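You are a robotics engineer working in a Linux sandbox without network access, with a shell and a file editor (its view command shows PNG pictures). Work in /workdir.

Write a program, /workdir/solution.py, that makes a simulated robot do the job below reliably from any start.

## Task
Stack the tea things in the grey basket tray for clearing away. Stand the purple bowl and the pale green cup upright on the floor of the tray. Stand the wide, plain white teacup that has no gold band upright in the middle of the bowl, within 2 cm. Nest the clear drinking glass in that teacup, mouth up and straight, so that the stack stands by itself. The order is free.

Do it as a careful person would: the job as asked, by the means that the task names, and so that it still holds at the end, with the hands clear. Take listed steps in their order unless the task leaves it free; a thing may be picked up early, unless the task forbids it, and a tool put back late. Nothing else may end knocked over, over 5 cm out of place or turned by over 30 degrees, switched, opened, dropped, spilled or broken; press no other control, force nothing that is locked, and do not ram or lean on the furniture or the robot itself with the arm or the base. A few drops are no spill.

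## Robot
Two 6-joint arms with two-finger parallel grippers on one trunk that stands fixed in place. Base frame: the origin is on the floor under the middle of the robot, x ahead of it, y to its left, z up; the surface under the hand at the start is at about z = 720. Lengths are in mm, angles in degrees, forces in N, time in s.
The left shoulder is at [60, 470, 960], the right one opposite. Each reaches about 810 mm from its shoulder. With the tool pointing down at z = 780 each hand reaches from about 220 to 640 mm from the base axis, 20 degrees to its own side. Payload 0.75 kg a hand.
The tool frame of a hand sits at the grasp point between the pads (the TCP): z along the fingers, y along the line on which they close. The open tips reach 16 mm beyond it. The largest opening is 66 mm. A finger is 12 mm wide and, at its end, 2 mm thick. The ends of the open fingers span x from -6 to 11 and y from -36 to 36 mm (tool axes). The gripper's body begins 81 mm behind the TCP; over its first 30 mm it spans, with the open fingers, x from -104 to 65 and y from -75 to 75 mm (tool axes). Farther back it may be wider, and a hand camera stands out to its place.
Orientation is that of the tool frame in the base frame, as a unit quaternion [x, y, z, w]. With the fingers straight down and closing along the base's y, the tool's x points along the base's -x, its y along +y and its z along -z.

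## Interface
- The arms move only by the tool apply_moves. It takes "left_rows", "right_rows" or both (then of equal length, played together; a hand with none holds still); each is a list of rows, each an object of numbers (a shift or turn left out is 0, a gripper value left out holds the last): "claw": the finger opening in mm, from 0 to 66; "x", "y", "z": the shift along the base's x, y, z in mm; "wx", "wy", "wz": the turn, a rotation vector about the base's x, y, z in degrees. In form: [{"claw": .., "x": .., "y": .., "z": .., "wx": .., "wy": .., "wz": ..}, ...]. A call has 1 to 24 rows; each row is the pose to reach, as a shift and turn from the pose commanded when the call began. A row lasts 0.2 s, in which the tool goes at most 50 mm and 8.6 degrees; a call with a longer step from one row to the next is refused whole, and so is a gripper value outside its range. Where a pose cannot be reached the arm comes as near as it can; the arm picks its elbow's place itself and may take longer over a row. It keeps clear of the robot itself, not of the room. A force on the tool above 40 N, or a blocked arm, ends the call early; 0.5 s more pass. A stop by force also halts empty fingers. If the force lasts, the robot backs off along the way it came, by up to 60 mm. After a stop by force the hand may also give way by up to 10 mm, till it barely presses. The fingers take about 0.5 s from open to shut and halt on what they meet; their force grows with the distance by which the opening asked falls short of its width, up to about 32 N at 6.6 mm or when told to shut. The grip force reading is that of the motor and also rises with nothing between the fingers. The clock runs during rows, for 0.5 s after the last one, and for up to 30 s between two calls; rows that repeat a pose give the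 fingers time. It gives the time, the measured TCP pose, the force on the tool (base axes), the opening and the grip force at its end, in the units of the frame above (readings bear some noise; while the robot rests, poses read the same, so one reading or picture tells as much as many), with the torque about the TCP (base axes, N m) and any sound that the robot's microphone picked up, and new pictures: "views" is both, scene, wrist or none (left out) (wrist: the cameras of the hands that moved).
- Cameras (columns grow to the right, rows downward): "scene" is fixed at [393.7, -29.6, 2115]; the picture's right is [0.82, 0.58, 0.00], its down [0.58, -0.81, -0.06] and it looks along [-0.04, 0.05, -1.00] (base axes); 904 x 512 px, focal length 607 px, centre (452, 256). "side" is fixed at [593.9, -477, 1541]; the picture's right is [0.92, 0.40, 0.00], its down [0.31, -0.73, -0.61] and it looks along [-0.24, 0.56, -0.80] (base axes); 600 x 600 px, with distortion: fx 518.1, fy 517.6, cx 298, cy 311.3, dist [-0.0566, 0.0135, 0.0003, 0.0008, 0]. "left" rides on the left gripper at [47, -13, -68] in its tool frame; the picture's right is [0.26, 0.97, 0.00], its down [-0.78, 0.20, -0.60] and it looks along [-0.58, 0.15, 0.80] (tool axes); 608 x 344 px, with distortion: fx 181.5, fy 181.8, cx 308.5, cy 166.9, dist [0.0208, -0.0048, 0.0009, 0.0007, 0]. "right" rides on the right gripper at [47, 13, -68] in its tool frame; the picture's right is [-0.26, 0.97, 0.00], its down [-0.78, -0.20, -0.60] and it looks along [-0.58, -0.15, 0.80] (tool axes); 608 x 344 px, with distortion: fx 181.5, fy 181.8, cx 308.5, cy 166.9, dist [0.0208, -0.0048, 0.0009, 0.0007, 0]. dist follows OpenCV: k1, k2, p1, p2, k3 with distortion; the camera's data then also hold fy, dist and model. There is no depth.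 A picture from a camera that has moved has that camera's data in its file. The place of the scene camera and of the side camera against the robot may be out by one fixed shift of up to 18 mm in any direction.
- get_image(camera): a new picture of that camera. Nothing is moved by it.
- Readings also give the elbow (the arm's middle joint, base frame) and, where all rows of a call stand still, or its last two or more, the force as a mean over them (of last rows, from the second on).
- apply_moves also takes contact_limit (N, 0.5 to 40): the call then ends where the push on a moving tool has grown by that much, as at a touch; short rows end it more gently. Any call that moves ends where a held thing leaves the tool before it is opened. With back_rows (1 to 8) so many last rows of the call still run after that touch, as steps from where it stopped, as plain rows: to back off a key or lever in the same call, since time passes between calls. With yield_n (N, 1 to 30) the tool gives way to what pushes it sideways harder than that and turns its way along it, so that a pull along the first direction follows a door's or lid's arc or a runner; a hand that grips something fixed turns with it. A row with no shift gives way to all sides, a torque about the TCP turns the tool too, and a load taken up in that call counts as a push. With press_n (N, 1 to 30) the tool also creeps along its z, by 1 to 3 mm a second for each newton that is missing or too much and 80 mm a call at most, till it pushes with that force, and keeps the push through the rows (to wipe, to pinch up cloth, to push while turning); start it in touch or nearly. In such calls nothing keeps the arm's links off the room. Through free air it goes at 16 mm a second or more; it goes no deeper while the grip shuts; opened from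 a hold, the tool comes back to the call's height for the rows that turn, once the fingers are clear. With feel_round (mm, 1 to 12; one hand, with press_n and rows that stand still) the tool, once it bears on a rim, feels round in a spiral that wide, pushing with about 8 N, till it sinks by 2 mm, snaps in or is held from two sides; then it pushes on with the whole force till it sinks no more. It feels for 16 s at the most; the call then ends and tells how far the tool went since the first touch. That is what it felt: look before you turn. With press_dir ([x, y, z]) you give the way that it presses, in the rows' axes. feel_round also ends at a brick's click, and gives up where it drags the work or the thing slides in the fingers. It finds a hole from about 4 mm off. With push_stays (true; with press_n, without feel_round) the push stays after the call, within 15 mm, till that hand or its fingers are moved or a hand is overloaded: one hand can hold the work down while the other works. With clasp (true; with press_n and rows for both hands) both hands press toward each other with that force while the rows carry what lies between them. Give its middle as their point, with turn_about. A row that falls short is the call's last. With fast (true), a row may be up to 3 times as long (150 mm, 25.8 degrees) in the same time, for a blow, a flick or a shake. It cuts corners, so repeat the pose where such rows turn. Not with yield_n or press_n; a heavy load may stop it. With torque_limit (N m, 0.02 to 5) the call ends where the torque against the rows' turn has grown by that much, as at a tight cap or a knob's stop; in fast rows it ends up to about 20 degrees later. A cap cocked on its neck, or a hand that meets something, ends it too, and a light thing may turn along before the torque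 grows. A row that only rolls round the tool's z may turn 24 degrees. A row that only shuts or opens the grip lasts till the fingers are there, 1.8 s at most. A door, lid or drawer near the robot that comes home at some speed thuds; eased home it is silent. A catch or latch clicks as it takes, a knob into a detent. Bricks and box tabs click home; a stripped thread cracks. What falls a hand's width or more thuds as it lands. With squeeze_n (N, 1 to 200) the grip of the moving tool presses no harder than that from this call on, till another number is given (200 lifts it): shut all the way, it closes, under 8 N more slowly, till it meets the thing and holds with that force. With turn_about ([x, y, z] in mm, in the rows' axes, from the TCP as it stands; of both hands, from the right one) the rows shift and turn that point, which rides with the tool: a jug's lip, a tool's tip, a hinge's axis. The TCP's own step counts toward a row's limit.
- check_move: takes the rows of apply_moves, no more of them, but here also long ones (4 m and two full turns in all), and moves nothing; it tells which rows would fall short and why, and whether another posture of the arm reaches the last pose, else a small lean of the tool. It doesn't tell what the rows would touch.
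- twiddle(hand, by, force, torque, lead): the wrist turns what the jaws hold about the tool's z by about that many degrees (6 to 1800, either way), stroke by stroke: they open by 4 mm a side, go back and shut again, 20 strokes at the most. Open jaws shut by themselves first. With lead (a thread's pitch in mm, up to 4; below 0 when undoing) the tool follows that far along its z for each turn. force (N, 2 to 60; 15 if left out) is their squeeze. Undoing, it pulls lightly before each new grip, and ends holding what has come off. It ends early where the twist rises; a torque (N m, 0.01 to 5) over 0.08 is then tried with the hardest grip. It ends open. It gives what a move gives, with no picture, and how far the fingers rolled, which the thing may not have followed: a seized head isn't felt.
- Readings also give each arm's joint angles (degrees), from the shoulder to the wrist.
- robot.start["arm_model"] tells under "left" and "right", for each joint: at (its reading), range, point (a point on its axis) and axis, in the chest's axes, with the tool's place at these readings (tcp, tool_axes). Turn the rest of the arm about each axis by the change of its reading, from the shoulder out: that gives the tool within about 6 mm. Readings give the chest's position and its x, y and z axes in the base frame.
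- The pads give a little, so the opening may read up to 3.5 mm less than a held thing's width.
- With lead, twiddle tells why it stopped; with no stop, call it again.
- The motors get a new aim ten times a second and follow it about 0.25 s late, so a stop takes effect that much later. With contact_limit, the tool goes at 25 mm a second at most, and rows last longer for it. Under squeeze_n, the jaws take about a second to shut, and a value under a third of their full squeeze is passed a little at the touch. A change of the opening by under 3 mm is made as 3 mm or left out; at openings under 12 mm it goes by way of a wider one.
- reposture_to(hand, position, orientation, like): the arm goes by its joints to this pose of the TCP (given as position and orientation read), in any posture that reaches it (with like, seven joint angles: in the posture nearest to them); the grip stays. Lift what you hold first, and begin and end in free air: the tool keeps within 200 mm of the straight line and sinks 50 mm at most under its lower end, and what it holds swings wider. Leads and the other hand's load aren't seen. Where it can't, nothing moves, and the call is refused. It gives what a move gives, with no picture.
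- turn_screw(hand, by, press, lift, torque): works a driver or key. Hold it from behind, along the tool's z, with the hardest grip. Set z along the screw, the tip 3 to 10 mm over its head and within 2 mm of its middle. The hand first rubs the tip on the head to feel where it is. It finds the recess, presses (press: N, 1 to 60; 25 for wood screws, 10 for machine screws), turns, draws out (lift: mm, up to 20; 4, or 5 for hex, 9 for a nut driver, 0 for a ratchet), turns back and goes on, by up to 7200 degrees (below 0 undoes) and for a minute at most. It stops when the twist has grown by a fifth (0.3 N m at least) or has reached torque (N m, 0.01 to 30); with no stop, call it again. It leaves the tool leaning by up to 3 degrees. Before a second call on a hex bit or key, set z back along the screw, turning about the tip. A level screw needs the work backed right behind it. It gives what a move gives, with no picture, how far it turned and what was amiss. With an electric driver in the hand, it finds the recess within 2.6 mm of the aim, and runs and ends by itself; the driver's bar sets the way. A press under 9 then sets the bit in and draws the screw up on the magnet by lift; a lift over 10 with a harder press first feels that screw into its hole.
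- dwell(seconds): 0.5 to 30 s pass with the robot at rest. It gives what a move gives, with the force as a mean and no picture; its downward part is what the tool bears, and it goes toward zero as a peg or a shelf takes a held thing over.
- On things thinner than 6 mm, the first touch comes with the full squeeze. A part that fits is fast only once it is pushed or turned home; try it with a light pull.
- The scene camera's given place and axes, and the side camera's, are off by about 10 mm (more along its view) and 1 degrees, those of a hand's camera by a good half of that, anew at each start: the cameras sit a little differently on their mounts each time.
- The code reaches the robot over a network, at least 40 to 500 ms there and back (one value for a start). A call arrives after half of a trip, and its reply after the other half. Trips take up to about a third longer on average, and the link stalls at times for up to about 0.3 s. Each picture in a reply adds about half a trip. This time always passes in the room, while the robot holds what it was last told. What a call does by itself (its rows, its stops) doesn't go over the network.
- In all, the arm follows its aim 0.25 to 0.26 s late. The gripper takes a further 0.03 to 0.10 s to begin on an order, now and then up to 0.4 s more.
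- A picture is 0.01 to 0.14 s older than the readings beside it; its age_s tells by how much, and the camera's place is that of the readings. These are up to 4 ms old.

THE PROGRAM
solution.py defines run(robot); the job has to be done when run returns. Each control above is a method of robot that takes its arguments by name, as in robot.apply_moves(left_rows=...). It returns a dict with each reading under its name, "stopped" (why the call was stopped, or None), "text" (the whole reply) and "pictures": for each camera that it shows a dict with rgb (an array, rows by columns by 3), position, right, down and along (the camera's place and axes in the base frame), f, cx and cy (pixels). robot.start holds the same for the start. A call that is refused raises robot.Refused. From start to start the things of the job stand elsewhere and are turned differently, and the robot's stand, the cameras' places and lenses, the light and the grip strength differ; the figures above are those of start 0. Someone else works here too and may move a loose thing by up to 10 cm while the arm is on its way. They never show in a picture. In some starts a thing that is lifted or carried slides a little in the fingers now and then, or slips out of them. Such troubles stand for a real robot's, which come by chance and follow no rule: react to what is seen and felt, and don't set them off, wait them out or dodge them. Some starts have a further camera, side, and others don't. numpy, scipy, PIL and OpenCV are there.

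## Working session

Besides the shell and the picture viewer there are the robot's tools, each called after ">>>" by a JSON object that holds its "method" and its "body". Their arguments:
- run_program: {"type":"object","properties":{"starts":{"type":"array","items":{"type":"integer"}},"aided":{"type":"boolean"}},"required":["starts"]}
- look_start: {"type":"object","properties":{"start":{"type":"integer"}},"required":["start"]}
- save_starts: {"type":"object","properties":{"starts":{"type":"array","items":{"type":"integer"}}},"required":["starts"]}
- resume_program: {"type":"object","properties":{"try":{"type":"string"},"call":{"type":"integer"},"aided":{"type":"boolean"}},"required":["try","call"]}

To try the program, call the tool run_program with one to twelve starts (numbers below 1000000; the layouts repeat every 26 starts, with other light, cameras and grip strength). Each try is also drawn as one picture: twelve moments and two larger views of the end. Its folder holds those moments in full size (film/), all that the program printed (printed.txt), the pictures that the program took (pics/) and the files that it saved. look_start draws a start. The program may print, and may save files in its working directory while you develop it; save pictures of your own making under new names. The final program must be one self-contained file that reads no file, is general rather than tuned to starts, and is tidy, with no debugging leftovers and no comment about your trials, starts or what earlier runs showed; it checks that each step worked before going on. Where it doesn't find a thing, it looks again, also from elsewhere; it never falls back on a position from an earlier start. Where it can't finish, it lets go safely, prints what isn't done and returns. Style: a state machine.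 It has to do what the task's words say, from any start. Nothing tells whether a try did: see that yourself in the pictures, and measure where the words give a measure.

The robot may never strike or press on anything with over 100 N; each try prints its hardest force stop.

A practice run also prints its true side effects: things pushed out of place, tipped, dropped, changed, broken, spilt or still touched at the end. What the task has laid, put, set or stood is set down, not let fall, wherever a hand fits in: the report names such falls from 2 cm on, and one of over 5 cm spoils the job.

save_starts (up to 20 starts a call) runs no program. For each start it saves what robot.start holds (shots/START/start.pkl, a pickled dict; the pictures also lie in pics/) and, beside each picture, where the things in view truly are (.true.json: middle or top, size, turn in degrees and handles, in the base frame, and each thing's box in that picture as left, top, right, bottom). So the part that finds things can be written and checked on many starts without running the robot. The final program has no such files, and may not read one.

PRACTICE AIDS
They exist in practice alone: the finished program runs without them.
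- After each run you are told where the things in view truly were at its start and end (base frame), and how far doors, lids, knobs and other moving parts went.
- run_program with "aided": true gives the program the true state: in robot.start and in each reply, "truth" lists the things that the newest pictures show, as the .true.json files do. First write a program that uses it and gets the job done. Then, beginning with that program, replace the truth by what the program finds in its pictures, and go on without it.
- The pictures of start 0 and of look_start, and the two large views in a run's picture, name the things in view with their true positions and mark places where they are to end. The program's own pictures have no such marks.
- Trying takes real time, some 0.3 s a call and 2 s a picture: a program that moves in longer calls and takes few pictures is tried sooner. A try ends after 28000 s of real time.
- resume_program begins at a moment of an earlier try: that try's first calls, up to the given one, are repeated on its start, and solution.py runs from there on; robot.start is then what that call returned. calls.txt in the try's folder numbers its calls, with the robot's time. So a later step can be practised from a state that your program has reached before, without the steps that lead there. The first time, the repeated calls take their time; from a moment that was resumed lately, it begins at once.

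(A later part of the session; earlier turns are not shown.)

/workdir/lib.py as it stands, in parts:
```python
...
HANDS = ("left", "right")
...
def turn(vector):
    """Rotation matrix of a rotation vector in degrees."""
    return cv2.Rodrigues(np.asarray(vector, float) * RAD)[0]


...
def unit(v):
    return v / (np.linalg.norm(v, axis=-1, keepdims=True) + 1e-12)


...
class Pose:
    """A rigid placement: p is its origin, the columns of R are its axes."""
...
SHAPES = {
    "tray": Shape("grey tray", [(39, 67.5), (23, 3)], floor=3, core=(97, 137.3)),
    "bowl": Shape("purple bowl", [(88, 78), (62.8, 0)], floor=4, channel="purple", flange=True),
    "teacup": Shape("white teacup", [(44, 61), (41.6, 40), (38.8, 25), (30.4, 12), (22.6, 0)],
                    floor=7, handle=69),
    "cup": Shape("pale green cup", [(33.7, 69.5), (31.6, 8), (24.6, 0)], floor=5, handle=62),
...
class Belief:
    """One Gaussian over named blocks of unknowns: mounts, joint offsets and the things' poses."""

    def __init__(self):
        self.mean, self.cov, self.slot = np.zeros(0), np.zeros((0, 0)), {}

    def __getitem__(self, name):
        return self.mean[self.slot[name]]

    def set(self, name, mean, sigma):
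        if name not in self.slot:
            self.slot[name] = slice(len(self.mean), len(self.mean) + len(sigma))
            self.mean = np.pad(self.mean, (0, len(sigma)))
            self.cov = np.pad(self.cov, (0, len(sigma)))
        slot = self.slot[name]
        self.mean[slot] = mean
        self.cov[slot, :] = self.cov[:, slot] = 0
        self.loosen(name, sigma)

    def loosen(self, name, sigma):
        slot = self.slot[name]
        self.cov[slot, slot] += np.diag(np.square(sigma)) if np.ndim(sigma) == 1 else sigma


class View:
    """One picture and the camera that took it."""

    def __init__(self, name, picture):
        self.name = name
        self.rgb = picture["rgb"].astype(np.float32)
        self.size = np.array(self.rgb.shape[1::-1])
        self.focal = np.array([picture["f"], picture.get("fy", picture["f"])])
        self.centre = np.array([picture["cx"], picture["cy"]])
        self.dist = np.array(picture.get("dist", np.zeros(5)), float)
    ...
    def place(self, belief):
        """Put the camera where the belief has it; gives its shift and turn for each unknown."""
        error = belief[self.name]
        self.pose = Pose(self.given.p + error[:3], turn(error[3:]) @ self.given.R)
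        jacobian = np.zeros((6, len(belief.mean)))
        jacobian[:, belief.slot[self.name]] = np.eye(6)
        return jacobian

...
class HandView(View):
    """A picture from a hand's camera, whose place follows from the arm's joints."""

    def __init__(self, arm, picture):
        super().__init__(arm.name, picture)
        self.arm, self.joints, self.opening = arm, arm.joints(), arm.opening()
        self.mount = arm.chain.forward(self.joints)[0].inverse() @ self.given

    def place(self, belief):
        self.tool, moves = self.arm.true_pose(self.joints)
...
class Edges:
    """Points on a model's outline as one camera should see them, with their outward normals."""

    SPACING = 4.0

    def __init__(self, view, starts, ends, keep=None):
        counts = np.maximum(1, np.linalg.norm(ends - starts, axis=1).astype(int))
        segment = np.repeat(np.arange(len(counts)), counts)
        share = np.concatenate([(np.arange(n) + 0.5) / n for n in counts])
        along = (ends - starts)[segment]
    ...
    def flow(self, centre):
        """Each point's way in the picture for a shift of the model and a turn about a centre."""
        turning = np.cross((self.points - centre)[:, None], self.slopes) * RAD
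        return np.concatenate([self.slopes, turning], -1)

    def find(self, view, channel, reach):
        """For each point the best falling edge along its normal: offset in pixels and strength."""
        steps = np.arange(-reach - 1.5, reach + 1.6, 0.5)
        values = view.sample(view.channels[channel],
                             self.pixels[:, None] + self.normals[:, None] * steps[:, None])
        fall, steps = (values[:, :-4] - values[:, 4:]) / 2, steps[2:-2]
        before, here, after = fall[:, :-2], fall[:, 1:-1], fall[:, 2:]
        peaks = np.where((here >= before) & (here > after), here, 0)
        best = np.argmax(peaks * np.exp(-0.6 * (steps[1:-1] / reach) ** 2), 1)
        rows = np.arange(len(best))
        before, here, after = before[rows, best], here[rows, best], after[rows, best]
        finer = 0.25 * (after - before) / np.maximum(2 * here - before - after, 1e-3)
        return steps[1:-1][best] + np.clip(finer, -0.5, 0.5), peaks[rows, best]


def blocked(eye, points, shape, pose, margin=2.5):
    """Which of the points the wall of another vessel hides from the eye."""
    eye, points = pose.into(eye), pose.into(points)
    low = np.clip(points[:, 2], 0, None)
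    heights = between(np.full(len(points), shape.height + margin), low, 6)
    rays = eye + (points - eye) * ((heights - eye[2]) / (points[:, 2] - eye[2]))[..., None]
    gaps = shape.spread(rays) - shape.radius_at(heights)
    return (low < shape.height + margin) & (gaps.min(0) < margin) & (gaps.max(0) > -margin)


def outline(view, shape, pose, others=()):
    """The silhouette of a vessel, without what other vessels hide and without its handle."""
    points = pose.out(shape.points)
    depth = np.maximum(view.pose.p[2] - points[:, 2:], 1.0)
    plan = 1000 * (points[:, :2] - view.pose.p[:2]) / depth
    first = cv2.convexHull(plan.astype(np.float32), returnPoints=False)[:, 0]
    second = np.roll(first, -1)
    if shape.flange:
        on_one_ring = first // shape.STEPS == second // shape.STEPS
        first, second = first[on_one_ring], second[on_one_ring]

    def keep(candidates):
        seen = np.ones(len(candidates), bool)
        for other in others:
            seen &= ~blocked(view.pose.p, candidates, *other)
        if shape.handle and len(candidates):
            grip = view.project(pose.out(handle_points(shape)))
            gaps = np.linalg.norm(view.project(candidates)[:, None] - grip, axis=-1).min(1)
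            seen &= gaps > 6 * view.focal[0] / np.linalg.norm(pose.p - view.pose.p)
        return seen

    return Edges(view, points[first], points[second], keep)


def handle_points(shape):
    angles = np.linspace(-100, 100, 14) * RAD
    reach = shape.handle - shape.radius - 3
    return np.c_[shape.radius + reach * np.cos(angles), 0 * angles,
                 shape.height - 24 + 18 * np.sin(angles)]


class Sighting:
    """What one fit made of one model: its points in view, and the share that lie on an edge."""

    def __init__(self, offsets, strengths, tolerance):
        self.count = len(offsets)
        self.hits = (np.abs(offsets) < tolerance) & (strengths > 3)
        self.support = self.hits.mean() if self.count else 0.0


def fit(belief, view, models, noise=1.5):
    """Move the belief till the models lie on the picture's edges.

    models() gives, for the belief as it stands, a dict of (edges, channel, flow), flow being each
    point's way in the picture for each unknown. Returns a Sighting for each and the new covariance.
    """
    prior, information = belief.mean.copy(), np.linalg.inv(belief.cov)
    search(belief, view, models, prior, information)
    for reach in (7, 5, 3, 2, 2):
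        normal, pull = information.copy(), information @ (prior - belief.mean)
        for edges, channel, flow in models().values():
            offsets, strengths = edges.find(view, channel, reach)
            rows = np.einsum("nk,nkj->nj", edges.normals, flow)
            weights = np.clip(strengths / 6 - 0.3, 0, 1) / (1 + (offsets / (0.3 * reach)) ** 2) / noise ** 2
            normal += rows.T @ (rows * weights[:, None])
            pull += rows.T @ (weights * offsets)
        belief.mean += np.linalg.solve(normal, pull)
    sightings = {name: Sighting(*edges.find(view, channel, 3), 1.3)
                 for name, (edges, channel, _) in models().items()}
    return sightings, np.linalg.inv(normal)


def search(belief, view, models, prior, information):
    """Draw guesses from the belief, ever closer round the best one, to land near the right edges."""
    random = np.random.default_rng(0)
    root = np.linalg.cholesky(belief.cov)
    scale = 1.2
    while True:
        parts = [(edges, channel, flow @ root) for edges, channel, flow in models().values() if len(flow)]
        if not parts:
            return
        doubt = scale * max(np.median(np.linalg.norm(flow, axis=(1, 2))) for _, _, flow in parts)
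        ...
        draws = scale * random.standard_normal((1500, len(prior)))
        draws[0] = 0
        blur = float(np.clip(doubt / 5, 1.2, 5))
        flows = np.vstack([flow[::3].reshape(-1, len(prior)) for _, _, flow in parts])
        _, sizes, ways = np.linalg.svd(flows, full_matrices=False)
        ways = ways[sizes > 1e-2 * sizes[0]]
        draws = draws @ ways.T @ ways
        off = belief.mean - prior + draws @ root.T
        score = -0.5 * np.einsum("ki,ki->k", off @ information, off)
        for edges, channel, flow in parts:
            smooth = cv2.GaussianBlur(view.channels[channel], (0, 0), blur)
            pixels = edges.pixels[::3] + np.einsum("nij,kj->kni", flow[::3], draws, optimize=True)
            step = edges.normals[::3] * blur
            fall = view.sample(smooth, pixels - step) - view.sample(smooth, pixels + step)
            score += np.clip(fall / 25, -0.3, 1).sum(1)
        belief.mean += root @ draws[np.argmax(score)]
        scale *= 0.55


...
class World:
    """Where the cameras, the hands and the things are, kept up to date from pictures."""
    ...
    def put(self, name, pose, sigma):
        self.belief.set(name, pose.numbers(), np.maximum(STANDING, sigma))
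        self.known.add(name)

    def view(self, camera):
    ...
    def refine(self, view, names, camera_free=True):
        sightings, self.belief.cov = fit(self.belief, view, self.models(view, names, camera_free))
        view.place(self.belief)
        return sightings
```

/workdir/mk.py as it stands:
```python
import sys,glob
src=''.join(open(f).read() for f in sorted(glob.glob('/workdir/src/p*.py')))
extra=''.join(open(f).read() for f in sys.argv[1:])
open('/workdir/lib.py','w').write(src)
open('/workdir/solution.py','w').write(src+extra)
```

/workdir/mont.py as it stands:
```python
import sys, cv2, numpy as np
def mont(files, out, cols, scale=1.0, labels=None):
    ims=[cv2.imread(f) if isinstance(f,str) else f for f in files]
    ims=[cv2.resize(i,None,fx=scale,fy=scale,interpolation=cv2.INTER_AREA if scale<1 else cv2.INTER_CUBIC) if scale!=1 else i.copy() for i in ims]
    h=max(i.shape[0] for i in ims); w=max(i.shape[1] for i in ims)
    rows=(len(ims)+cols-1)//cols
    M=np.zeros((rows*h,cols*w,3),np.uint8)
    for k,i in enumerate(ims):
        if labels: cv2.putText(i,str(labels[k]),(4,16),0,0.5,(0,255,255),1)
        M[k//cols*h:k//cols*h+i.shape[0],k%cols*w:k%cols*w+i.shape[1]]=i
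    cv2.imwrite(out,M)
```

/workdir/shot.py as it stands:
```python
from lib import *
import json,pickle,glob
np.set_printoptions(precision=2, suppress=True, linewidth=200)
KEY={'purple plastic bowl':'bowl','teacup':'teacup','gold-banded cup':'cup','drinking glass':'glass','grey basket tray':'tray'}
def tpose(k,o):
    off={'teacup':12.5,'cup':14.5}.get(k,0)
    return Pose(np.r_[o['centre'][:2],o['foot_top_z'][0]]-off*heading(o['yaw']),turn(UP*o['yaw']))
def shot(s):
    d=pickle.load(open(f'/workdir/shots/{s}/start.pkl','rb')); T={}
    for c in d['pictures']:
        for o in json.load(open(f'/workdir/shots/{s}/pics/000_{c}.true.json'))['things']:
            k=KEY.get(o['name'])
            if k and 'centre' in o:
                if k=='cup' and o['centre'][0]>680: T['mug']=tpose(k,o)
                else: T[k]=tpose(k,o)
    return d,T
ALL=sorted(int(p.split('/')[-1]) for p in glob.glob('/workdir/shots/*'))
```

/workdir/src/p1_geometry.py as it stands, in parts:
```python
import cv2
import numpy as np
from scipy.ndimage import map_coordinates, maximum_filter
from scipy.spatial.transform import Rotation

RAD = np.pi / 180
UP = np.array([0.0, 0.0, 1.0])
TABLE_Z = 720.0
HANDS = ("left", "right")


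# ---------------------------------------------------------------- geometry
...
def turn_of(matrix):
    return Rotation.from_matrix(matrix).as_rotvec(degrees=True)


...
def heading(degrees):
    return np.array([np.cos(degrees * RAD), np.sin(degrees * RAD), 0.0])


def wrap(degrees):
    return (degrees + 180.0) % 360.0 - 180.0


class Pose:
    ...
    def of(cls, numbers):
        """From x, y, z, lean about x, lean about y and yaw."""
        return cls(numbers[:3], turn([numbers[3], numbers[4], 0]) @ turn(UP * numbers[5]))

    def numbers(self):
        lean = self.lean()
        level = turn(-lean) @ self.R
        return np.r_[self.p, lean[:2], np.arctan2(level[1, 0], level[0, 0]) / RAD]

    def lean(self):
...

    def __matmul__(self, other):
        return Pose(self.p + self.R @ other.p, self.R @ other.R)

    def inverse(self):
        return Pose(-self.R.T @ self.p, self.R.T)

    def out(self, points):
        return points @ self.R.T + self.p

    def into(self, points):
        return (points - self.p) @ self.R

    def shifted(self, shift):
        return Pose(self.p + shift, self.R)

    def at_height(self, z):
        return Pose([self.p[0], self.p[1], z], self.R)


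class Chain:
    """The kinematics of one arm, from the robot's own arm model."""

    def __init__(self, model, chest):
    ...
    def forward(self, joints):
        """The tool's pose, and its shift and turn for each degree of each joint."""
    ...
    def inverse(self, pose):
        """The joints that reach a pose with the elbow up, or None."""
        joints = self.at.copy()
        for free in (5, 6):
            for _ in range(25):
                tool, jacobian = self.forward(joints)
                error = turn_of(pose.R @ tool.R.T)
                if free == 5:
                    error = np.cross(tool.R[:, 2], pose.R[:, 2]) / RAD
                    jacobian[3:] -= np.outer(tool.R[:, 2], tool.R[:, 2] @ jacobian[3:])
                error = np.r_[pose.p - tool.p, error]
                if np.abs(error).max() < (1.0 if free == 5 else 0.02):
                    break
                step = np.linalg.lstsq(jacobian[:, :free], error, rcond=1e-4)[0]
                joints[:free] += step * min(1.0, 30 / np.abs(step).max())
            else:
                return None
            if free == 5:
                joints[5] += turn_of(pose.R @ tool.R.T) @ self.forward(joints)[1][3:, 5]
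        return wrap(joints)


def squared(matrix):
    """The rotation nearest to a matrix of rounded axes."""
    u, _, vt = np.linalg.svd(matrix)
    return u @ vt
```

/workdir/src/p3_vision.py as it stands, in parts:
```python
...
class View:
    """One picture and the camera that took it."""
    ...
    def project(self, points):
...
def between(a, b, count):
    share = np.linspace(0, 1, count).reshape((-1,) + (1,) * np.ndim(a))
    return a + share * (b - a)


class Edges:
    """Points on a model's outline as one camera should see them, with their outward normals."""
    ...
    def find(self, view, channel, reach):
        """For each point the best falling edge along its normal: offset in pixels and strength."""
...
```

View /workdir/v/a.png

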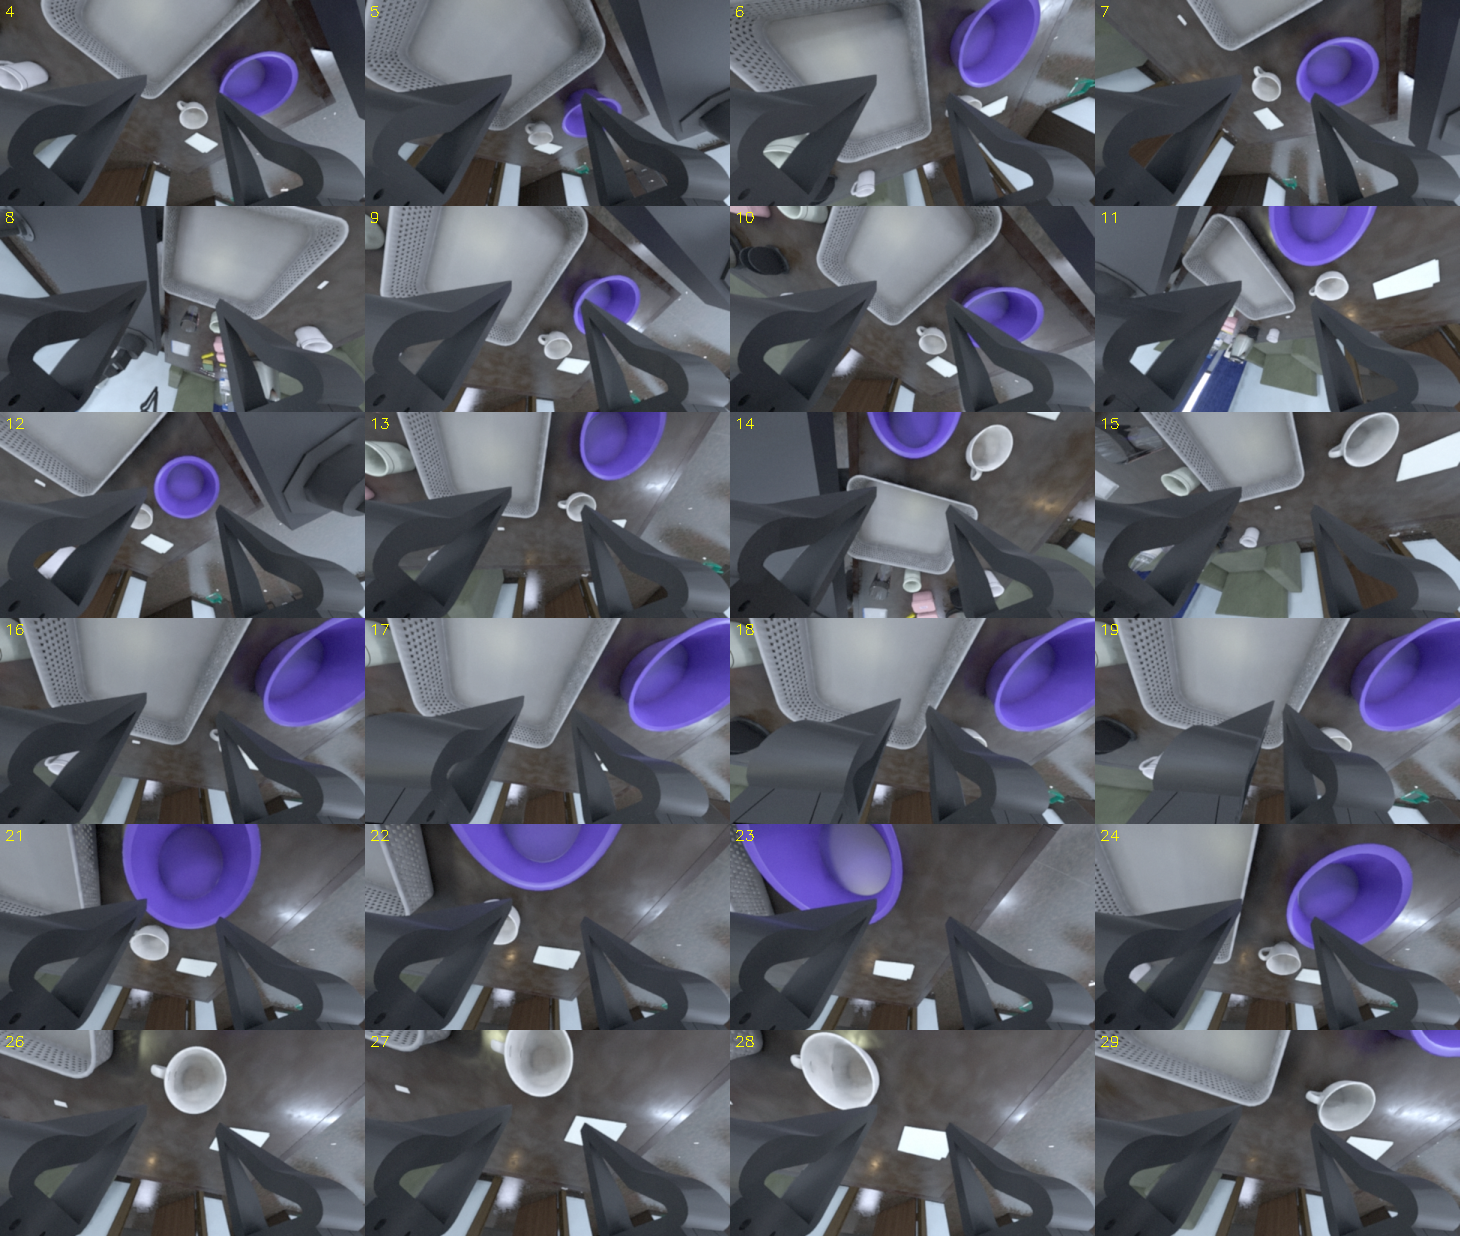

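```bash
cd /workdir && cat > t10.py <<'EOF'
from shot import *
from mont import mont
from scipy.optimize import least_squares
class R:
    pass
data=[]
for s in (0,3,4,5,7):
    L=pickle.load(open(f'runs/003_start{s}/log.pkl','rb')); d,T=shot(s)
    r=R(); r.start=d; w=World(r)
    for k in SHAPES: w.put(k,T[k],0.5)
    for h in HANDS:
        a=w.arms[h]; ims=[]; keep=None
        for t,hh,rep in L:
            if hh==h and h in rep.get('pictures',{}) and t in('rnd','tray'):
                w.reply=rep; r.get_image=lambda camera:rep; v=w.view(h); sg=w.refine(v,['tray','bowl','teacup','cup']); ims.append(v.rgb); keep=v
        sl=w.belief.slot[h+' mount']; print(s,h,w.belief[h+' mount'],np.sqrt(np.diag(w.belief.cov)[sl]))
        data.append((keep,np.mean(ims,0),w.belief[h+' mount'].copy(),np.sqrt(np.diag(w.belief.cov)[sl])))
pickle.dump([(v.mount,v.opening,v.focal,v.centre,v.dist,im,m,sg) for v,im,m,sg in data],open('fing.pkl','wb'))
EOF
python3 t10.py; cat > t11.py <<'EOF'
from shot import *
from mont import mont
from scipy.optimize import least_squares
D=pickle.load(open('fing.pkl','rb')); V=[]
for mount,op,f,c,dist,im,m,sg in D:
    v=View('x',dict(rgb=im,f=f[0],fy=f[1],cx=c[0],cy=c[1],dist=dist,right=[1,0,0],down=[0,1,0],along=[0,0,1],position=[0,0,0])); V.append(v)
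def line(P): return np.array([(P[3],P[4],-20),(P[0],P[1],16),(P[0],0,16),(P[2],0,16),(P[5],P[6],-20)])
def pts(P,op,side):
    L=(line(P)+[0,op/2,0])*[1,side,1]
    return np.vstack([between(L[0],L[1],22)[:-1],between(L[2],L[3],6)[1:-1],between(L[3],L[4],22)[1:]]),np.vstack([np.tile(L[1]-L[0],(21,1)),np.tile(L[3]-L[2],(4,1)),np.tile(L[4]-L[3],(21,1))])
def place(i,e): V[i].pose=Pose(D[i][0].p+e[:3],turn(e[3:])@D[i][0].R)
x=np.r_[8,2,-2,16,14,-14,2.5,np.concatenate([d[6] for d in D])]
for reach in (10,8,5,3,2,2):
    obs=[]
    for i,v in enumerate(V):
        place(i,x[7+6*i:13+6*i])
        for side in (-1,1):
            p,t=pts(x[:7],D[i][1],side); e=Edges.__new__(Edges); e.pixels=v.project(p); tg=unit(v.project(p+.1*unit(t))-e.pixels); e.normals=np.c_[-tg[:,1],tg[:,0]]*-side
            o,st=e.find(v,'dark',reach); obs.append((i,side,e.pixels+e.normals*o[:,None],e.normals,np.clip(st/5-.2,0,1)))
    def res(x):
        r=[]
        for i,side,q,n,wt in obs:
            place(i,x[7+6*i:13+6*i]); r.append(wt*((V[i].project(pts(x[:7],D[i][1],side)[0])-q)*n).sum(1))
        r+=[(x[7+6*i:13+6*i]-d[6])/d[7]*.6 for i,d in enumerate(D)]
        return np.concatenate(r+[(x[:7]-[8,2,-2,16,14,-14,2.5])/10])
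    x=least_squares(res,x,loss='soft_l1',f_scale=.7).x; print(reach,x[:7],np.std(res(x)),np.mean([o[4].mean() for o in obs]))
print(x[7:].reshape(-1,6)-[d[6] for d in D])
ims=[]
for i in (0,1,2,3,8,9):
    place(i,x[7+6*i:13+6*i]); im=cv2.resize(((V[i].rgb[...,::-1]/255)**.7*255).astype(np.uint8),None,fx=3,fy=3,interpolation=cv2.INTER_CUBIC)
    for side in (-1,1):
        for u in V[i].project(pts(x[:7],D[i][1],side)[0]): cv2.circle(im,tuple(((u+.5)*3).astype(int)),1,(0,0,255),-1)
    ims.append(im[300:800,480:1380])
mont(ims,'v/a.png',2,.8)
EOF
python3 t11.py
```

```text
0 left [ 4.14 -0.05 -3.31 -0.44 -0.16 -0.02] [0.5  0.6  1.27 0.11 0.1  0.3 ]
0 right [-0.76 -3.61  1.19 -0.42  0.36  0.01] [0.6  0.73 1.25 0.12 0.12 0.3 ]
3 left [ 4.6   1.63 -0.39  0.15 -0.08 -0.01] [0.57 0.66 1.37 0.11 0.1  0.3 ]
3 right [-2.09 -0.06  3.97 -0.14 -0.76  0.01] [0.52 0.67 1.29 0.12 0.11 0.3 ]
4 left [ 8.28  1.91  2.99  0.36 -0.29  0.02] [0.59 0.67 1.21 0.1  0.11 0.3 ]
4 right [-7.8   2.44  2.48  0.3   0.07 -0.03] [0.62 0.65 1.21 0.12 0.12 0.3 ]
5 left [-2.51  0.27  1.7  -0.34 -0.07 -0.01] [0.6  0.69 1.34 0.11 0.11 0.3 ]
5 right [-3.84 -6.21  4.58  0.07 -0.34  0.03] [0.51 0.58 1.34 0.1  0.1  0.3 ]
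7 left [ 3.13  6.49 -2.35 -0.67 -0.28 -0.07] [0.51 0.62 1.26 0.11 0.1  0.3 ]
7 right [ 6.48 -5.35 -2.93  0.34 -0.4   0.  ] [0.52 0.63 1.22 0.1  0.1  0.3 ]
10 [  6.45  10.25  -8.37  17.13  14.21 -20.03   3.11] 1.0353986379293316 0.1475217
8 [  4.22  21.88 -11.87  12.43  30.6  -29.72   6.47] 1.0592756546504771 0.2145929
5 [  3.37  27.46 -12.35  12.88  32.19 -36.1    9.08] 0.8322293287442888 0.20096299
3 [  5.46  23.16 -12.93  15.47  24.87 -37.29   9.93] 0.5371186268516152 0.15559372
2 [  6.14  22.7  -13.03  16.41  23.46 -35.59   9.23] 0.4317897103825333 0.13094103
2 [  7.07  20.75 -13.29  16.    24.53 -33.66   8.52] 0.39801654506871725 0.12781927
[[ -0.07  -4.11  -0.66   0.05  -0.     0.03]
 [ -0.15  -0.23   0.03  -0.    -0.     0.07]
 [  0.12   0.43 -10.1   -0.04  -0.     0.19]
 [  0.13   0.43   0.91  -0.02   0.01  -0.12]
 [  1.77  -1.93  -1.34   0.05   0.01  -0.2 ]
 [ -2.73  -1.21  -0.49   0.05  -0.05  -0.18]
 [  2.28   0.3    0.29  -0.01   0.03  -0.1 ]
 [  0.67   1.21  -0.36  -0.04   0.01  -0.02]
 [ -0.72  -3.9   -0.36   0.04  -0.01   0.15]
 [ -0.62   0.68   5.51  -0.03  -0.01   0.07]]
```

View /workdir/v/a.png

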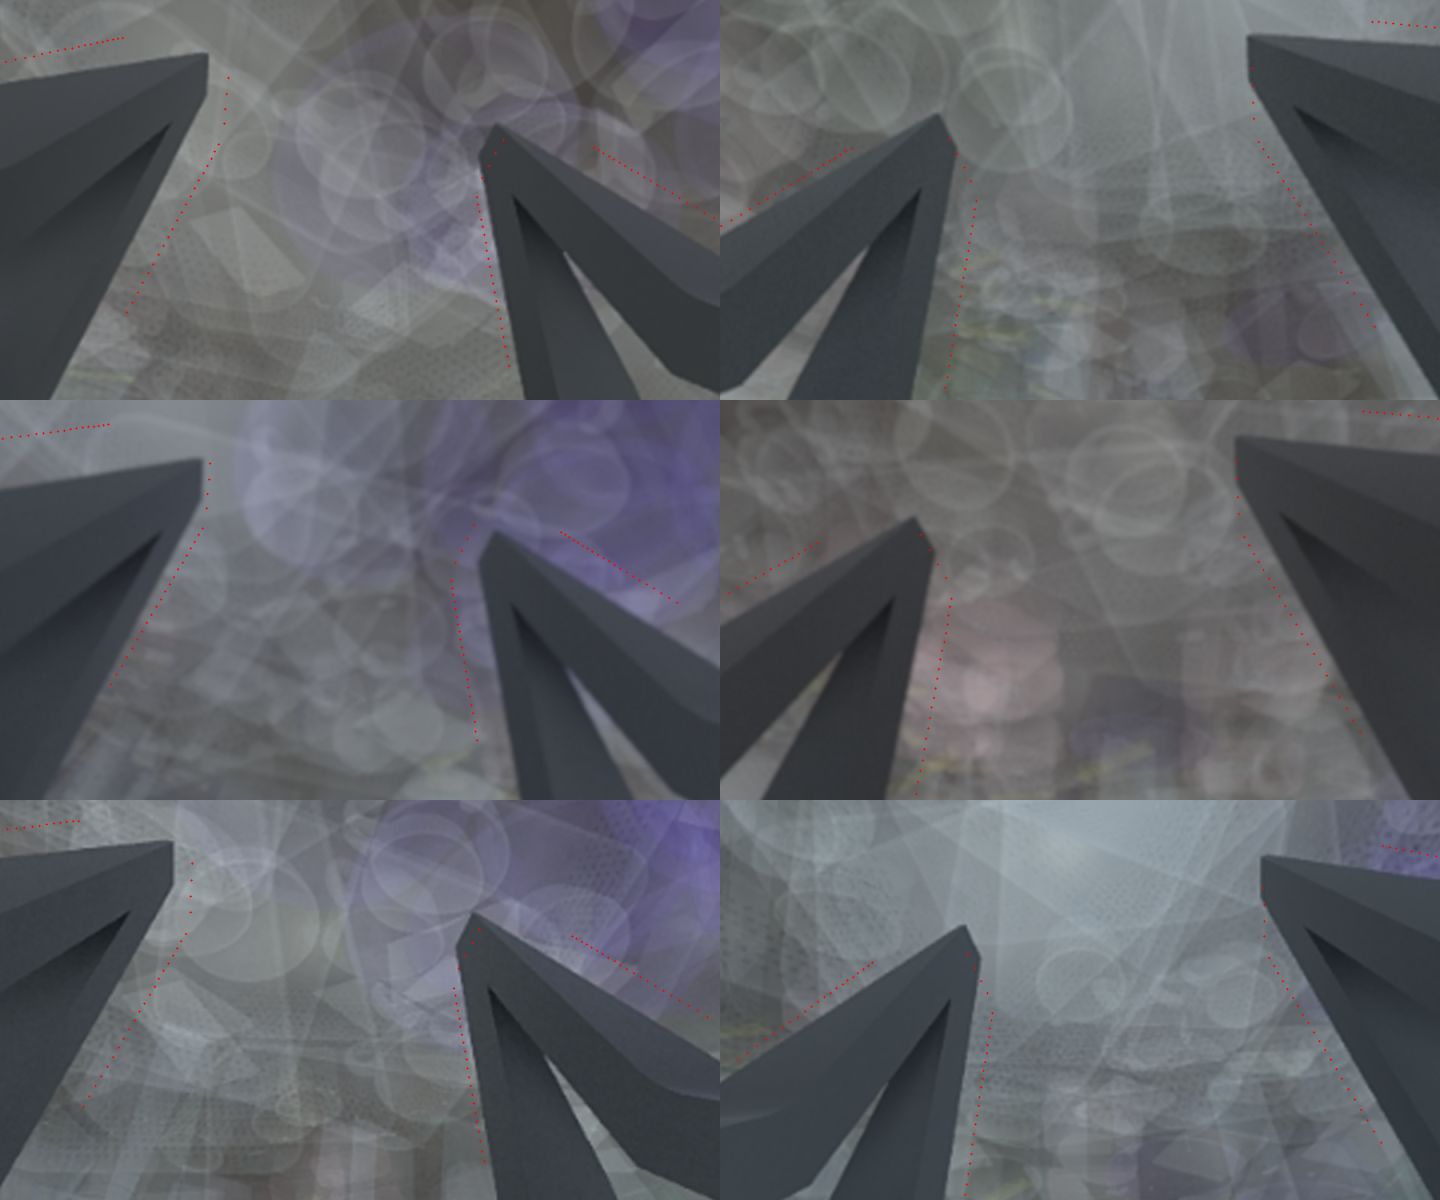

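```bash
cd /workdir && sed -i 's/\*-side$/*side/' t11.py && python3 t11.py
```

```text
10 [  7.09   3.18  -2.23  14.53  18.05 -15.17   3.51] 0.28753223330074135 0.9944986
8 [  7.11   3.22  -2.21  14.44  18.45 -15.2    3.54] 0.27366337126428486 0.9949528
5 [  7.15   3.08  -2.22  14.42  18.49 -15.18   3.53] 0.19456547131747057 0.99466383
3 [  7.11   3.2   -2.21  14.41  18.51 -15.19   3.54] 0.19380635338731425 0.9946974
2 [  7.13   3.13  -2.22  14.42  18.49 -15.18   3.53] 0.19369797315911372 0.9946867
2 [  7.12   3.17  -2.21  14.42  18.51 -15.19   3.53] 0.19379123209361532 0.99470025
[[ 0.07 -0.15 -0.24  0.    0.01 -0.15]
 [-1.46 -0.05 -2.15 -0.03 -0.06  0.07]
 [-0.32 -0.47 -0.83  0.01 -0.01  0.05]
 [ 0.88  0.37 -0.66 -0.01  0.02 -0.04]
 [ 0.37 -0.49  1.29 -0.02  0.06  0.27]
 [-1.3  -1.18 -0.7   0.02 -0.07 -0.04]
 [ 1.29 -0.45 -0.41  0.05 -0.03 -0.19]
 [ 0.83  0.59 -2.43  0.01 -0.    0.58]
 [-0.06 -0.5  -0.26 -0.02  0.01  0.09]
 [-1.11 -0.31  1.    0.01  0.03 -0.28]]
```

View /workdir/v/a.png

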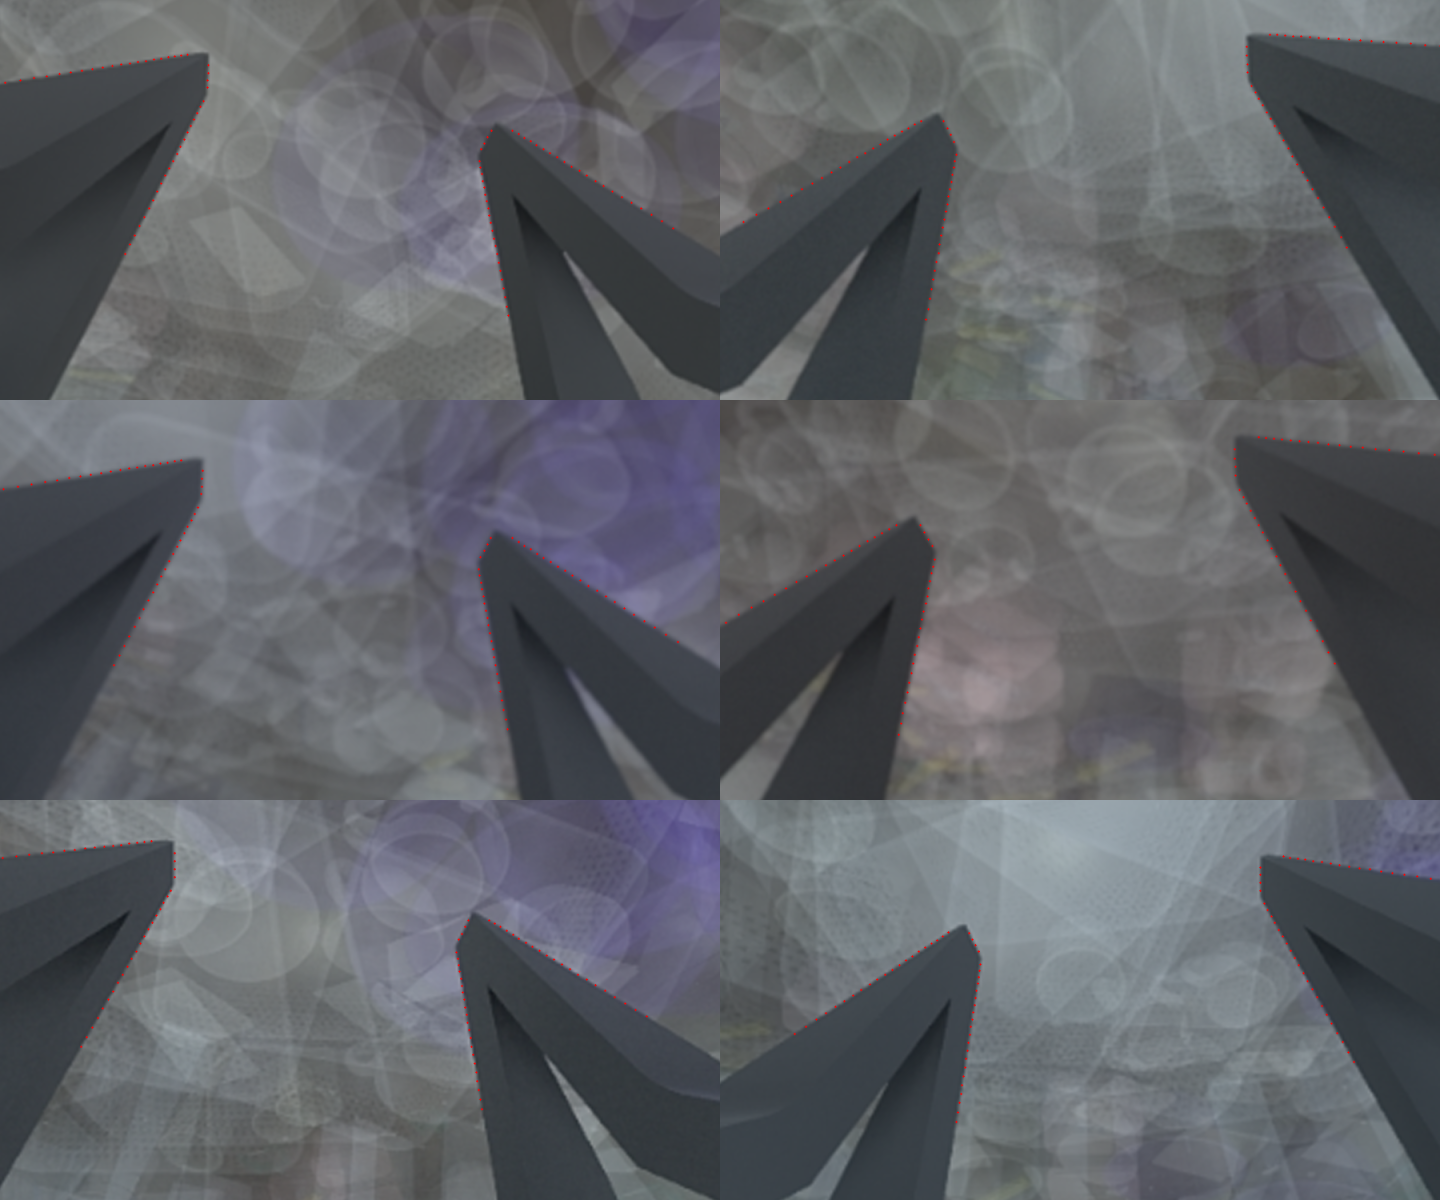

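```bash
cd /workdir && cat > t12.py <<'EOF'
from shot import *
from mont import mont
d,T=shot(0); ims=[]
for cam in ('scene','side'):
    v=View(cam,d['pictures'][cam]); im=((v.rgb[...,::-1]/255)**.6*255).astype(np.uint8).copy()
    for x,z,c in ((130,840,(0,0,255)),(160,840,(0,255,0)),(160,780,(255,0,0)),(200,720,(0,255,255))):
        for u in v.project(np.c_[np.full(40,x),np.linspace(-700,700,40),np.full(40,z)]): cv2.circle(im,tuple((u+.5).astype(int)),1,c,-1)
    ims.append(im)
cv2.imwrite('v/a.png',np.hstack([np.pad(ims[0][:,100:700],((0,88),(0,0),(0,0))),ims[1]]))
EOF
python3 t12.py
```

```text
(no output)
```

View /workdir/v/a.png

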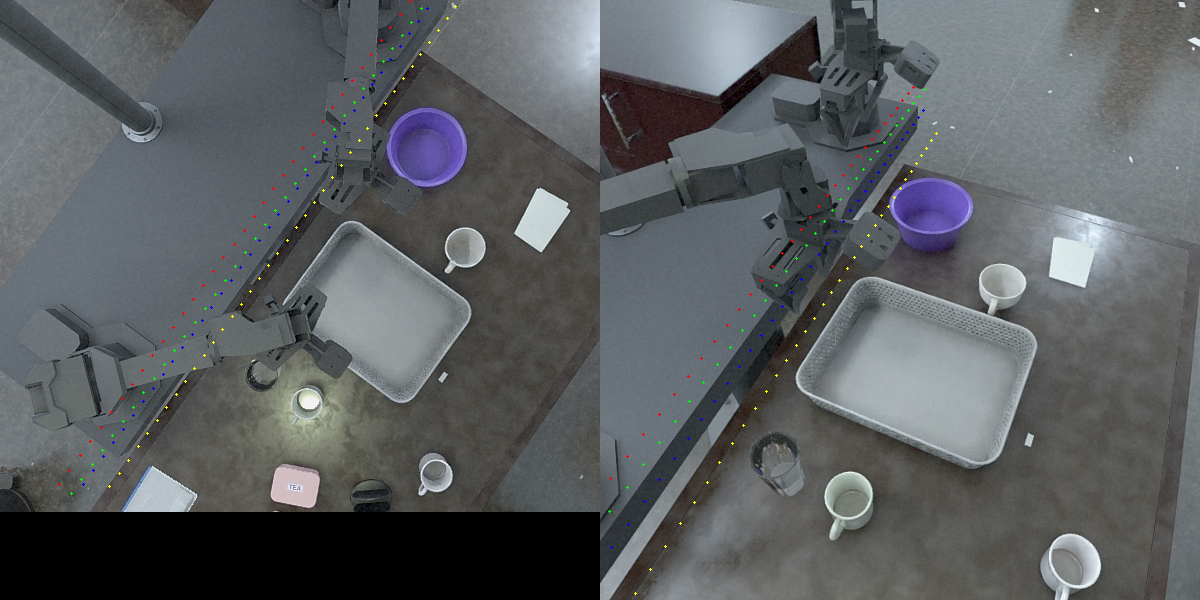

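```bash
cd /workdir && mkdir -p old && cp -r src old/src_v0 && python3 - <<'EOF'
s=open('src/p1_geometry.py').read()
s=s.replace('''import cv2
import numpy as np
from scipy.ndimage import map_coordinates, maximum_filter
from scipy.spatial.transform import Rotation

RAD = np.pi / 180
UP = np.array([0.0, 0.0, 1.0])
''','''"""Stack the tea things in the tray.

Each vessel is found by its rim, fitted to the pictures' edges, pinched by its wall and set down under
the eye of the hand's camera. The same fits tell how far the arms' readings and the cameras are out.
Lengths are in mm and angles in degrees.
"""
import cv2
import numpy as np
from scipy.ndimage import map_coordinates, maximum_filter
from scipy.spatial.distance import cdist
from scipy.spatial.transform import Rotation

RAD = np.pi / 180
UP = np.array([0.0, 0.0, 1.0])
DOWN = np.diag([-1.0, 1.0, -1.0])
''')
s=s.replace('''HANDS = ("left", "right")

''','''HANDS = {"left": 1, "right": -1}


class Trouble(Exception):
    """A step has not worked."""

''')
s=s.replace('''def wrap(degrees):
    return (degrees + 180.0) % 360.0 - 180.0

''','''def bearing(v):
    return np.arctan2(v[1], v[0]) / RAD


def wrap(degrees):
    return (degrees + 180.0) % 360.0 - 180.0


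def between(a, b, count):
    share = np.linspace(0, 1, count).reshape((-1,) + (1,) * np.ndim(a))
    return a + share * (b - a)


def squared(matrix):
    """The rotation nearest to a matrix of rounded axes."""
    u, _, vt = np.linalg.svd(matrix)
    return u @ vt

''')
s=s[:s.rindex('\n\ndef squared(matrix)')]
s=s.replace('''        level = turn(-lean) @ self.R
        return np.r_[self.p, lean[:2], np.arctan2(level[1, 0], level[0, 0]) / RAD]
''','''        return np.r_[self.p, lean[:2], bearing(turn(-lean) @ self.R[:, 0])]
''')
s=s.replace('''    def __matmul__(self, other):''','''    def tilt(self):
        return np.linalg.norm(self.lean())

    def __matmul__(self, other):''')
s=s.replace('''        return Pose([self.p[0], self.p[1], z], self.R)
''','''        return Pose([self.p[0], self.p[1], z], self.R)

    def error_to(self, other):
        """The shift and the turn that take this pose to another."""
        return np.r_[other.p - self.p, turn_of(other.R @ self.R.T)]
''')
s=s.replace('''                error = turn_of(pose.R @ tool.R.T)
                if free == 5:
                    error = np.cross(tool.R[:, 2], pose.R[:, 2]) / RAD
                    jacobian[3:] -= np.outer(tool.R[:, 2], tool.R[:, 2] @ jacobian[3:])
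                error = np.r_[pose.p - tool.p, error]
''','''                error = tool.error_to(pose)
                if free == 5:
                    error[3:] = np.cross(tool.R[:, 2], pose.R[:, 2]) / RAD
                    jacobian[3:] -= np.outer(tool.R[:, 2], tool.R[:, 2] @ jacobian[3:])
''')
open('src/p1_geometry.py','w').write(s)
EOF
cat > src/p2_shapes.py <<'EOF'


# ------------------------------------------------------------------ shapes

class Shape:
    """An open vessel: rings of (radius, height) from the rim down, round a point or a rectangle.

    seat: how high over its foot a thing stands in it. handle: how far its handle reaches along its x.
    pinch: the radius, the depth under the rim and the lean at which the fingers take its wall.
    looks: the lowest and highest contrast to what is round it, greenness and blueness.
    """

    STEPS = 72

    def __init__(self, label, rings, seat=0, core=(0, 0), handle=0, flange=0, channel="light",
                 pinch=None, looks=None):
        self.label, self.seat, self.handle, self.flange = label, seat, handle, flange
        self.channel, self.pinch, self.looks = channel, pinch, looks
        self.rings, self.core = np.array(rings, float), np.array(core, float)
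        self.radius, self.height = self.rings[0]
        self.points = np.vstack([self.ring(*ring) for ring in self.rings])
        corners = self.rings - [1.5, 0]
        if flange:
            corners = np.insert(corners, 1, corners[0] - [flange, 0], 0)
        self.profile = between(corners[:-1], corners[1:], 24).reshape(-1, 2)
        arc = np.linspace(-100, 100, 14 if handle else 0) * RAD
        self.handle_points = np.c_[self.radius + (handle - self.radius - 3) * np.cos(arc), 0 * arc,
                                   self.height - 24 + 18 * np.sin(arc)]

    def ring(self, radius, height, steps=STEPS):
        angles = (np.arange(steps) + 0.5) * 2 * np.pi / steps
        spokes = np.c_[np.cos(angles), np.sin(angles)]
        return np.c_[spokes * radius + np.sign(spokes) * self.core, np.full(steps, height)]

    def spread(self, points):
        """How far points in the shape's own frame lie from its axis or core."""
        return np.linalg.norm(np.maximum(np.abs(points[..., :2]) - self.core, 0), axis=-1)

    def radius_at(self, height):
        return np.interp(height, self.rings[::-1, 1], self.rings[::-1, 0])

    def gap(self, points, wall=True):
        """The least room between points in the shape's own frame and its wall or handle."""
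        near = points[(points[:, 2] < self.height + 20) & (self.spread(points) < self.radius + 50)]
        gaps = [20.0]
        if len(near) and wall:
            gaps.append(cdist(np.c_[self.spread(near), near[:, 2]], self.profile).min() - 1.5)
        if len(near) and self.handle:
            gaps.append(cdist(near, self.handle_points).min() - 5)
        return min(gaps)

    def grip(self, azimuth, flip):
        """The tool's pose in the shape's own frame with the wall between the fingers."""
        radius, depth, lean = self.pinch
        spoke = heading(azimuth)
        axes = turn(np.cross(UP, spoke) * lean) @ turn(UP * (azimuth - 90 * flip)) @ DOWN
        return Pose(spoke * radius + UP * (self.height - depth) - axes[:, 0] * FINGER_MIDDLE, axes)


SHAPES = {
    "tray": Shape("grey tray", [(39, 67.5), (23, 3)], seat=3, core=(97, 137.3)),
    "bowl": Shape("purple bowl", [(88, 78), (62.8, 0)], seat=4, flange=7, channel="purple",
                  pinch=(81, 11, 13), looks=[(-9, 9), (-9, -0.1), (0.3, 9)]),
    "teacup": Shape("white teacup", [(44, 61), (41.6, 40), (38.8, 25), (30.4, 12), (22.6, 0)],
                    seat=10, handle=69, pinch=(41, 5, 5), looks=[(0, 9), (-0.1, 0.05), (-0.2, 0.15)]),
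    "cup": Shape("pale green cup", [(33.7, 69.5), (31.6, 8), (24.6, 0)], handle=62,
                 pinch=(31.5, 6, 1), looks=[(-0.2, 9), (0.05, 0.2), (-0.35, 0)]),
    "glass": Shape("drinking glass", [(35.5, 107.5), (24, 0)], channel="clear",
                   pinch=(33, 9, 5), looks=[(-0.8, 0.4), (-0.15, 0.15), (-0.3, 0.3)]),
}

# One finger, as x, distance outward from its pad, and z: its two convex parts and its tip's outline.
FINGER = [
    np.array([(7, 0, 16), (7, 3, 16), (-2, 0, 16), (-2, 3, 16),
              (19, 4, -38), (19, 25, -38), (-21, 4, -38), (-21, 22, -38)], float),
    np.array([(20, 4, -36), (20, 24, -36), (27, 6, -48), (27, 27, -48), (22, 7, -62), (22, 27, -62),
              (-21, 4, -38), (-30, 7, -62), (-30, 27, -62)], float),
]
FINGER_TIP = np.array([(14.4, 18.5, -20), (7.1, 3.2, 16), (7.1, 0, 16), (-2.2, 0, 16), (-15.2, 3.5, -20)])
FINGER_MIDDLE = 2.4


def on_finger(points, opening, side):
    return (points + [0, opening / 2, 0]) * [1, side, 1]


def hull_points(corners):
    first, second = np.triu_indices(len(corners), 1)
    return between(corners[first], corners[second], 10).reshape(-1, 3)


def hand_points(opening):
    """Points all over the fingers, the camera and the front of the gripper's body."""
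    camera = np.array([(x, y, -55) for x in (30, 70) for y in (-35, 35)], float)
    body = np.array([(x, y, -81) for x in (-104, 65) for y in (-75, 75)], float)
    fingers = [on_finger(hull_points(part), opening, side) for part in FINGER for side in (-1, 1)]
    return np.vstack(fingers + [hull_points(camera), hull_points(body)])
EOF
cat > src/p3_vision.py <<'EOF'


# ------------------------------------------------------------------ vision

class Belief:
    """One Gaussian over named blocks of unknowns: mounts, joint offsets and the things' poses."""

    def __init__(self):
        self.mean, self.cov, self.slot = np.zeros(0), np.zeros((0, 0)), {}

    def __getitem__(self, name):
        return self.mean[self.slot[name]]

    def set(self, name, mean, sigma):
        if name not in self.slot:
            self.slot[name] = slice(len(self.mean), len(self.mean) + len(sigma))
            self.mean = np.pad(self.mean, (0, len(sigma)))
            self.cov = np.pad(self.cov, (0, len(sigma)))
        slot = self.slot[name]
        self.mean[slot] = mean
        self.cov[slot, :] = self.cov[:, slot] = 0
        self.loosen(name, sigma)

    def loosen(self, name, sigma):
        """Add doubt: one sigma for each unknown, or a matrix whose columns are independent errors."""
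        root = np.diag(sigma) if np.ndim(sigma) == 1 else sigma
        self.cov[self.slot[name], self.slot[name]] += root @ root.T

    def save(self):
        return self.mean.copy(), self.cov.copy()

    def restore(self, saved):
        self.mean, self.cov = saved[0].copy(), saved[1].copy()


class View:
    """One picture and the camera that took it."""

    def __init__(self, name, picture):
        self.name = name
        rgb = picture["rgb"].astype(np.float32)
        self.size = np.array(rgb.shape[1::-1])
        self.focal = np.array([picture["f"], picture.get("fy", picture["f"])])
        self.centre = np.array([picture["cx"], picture["cy"]])
        self.dist = np.array(picture.get("dist", np.zeros(5)), float)
        axes = np.array([picture["right"], picture["down"], picture["along"]], float).T
        self.given = self.pose = Pose(picture["position"], squared(axes))
        self.hidden = np.zeros(rgb.shape[:2], np.uint8)
        self.rgb = cv2.GaussianBlur(rgb, (0, 0), 0.7)
        light, purple = self.rgb.mean(2), self.rgb[..., 2] - self.rgb[..., 1]
        self.channels = {"light": self.rgb[..., 1], "purple": purple + 0.15 * light, "dark": -light,
                         "clear": 100 * np.log(light + 20)}

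    def place(self, belief):
        """Put the camera where the belief has it; gives its shift and turn for each unknown."""
        error = belief[self.name]
        self.pose = Pose(self.given.p + error[:3], turn(error[3:]) @ self.given.R)
        jacobian = np.zeros((6, len(belief.mean)))
        jacobian[:, belief.slot[self.name]] = np.eye(6)
        return jacobian

    def project(self, points):
        local = self.pose.into(points)
        flat = local[..., :2] / np.maximum(local[..., 2:], 1e-3)
        x, y = flat[..., 0], flat[..., 1]
        k1, k2, p1, p2, _ = self.dist
        r2 = np.minimum(x * x + y * y, 5.0)
        gain = 1 + k1 * r2 + k2 * r2 * r2
        bent = np.stack([x * gain + 2 * p1 * x * y + p2 * (r2 + 2 * x * x),
                         y * gain + 2 * p2 * x * y + p1 * (r2 + 2 * y * y)], -1)
        return np.clip(bent * self.focal + self.centre, -9000, 9000)

    def shows(self, pixels):
        inside = ((pixels > 3) & (pixels < self.size - 4)).all(-1)
        index = np.where(inside[..., None], pixels + 0.5, 0).astype(int)
        return inside & (self.hidden[index[..., 1], index[..., 0]] == 0)

    def sample(self, image, pixels):
        return map_coordinates(image, [pixels[..., 1], pixels[..., 0]], order=1, mode="nearest")

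    def colours(self, points):
        """The logarithms of the colours at those of the points that are in view, darkest first."""
        pixels = self.project(points)
        columns, rows = (pixels[self.shows(pixels)] + 0.5).astype(int).T
        colours = np.log(self.rgb[rows, columns] + 5)
        return colours[np.argsort(colours.sum(1))]


class HandView(View):
    """A picture from a hand's camera, whose place follows from the arm's joints."""

    def __init__(self, arm, picture):
        super().__init__(arm.name, picture)
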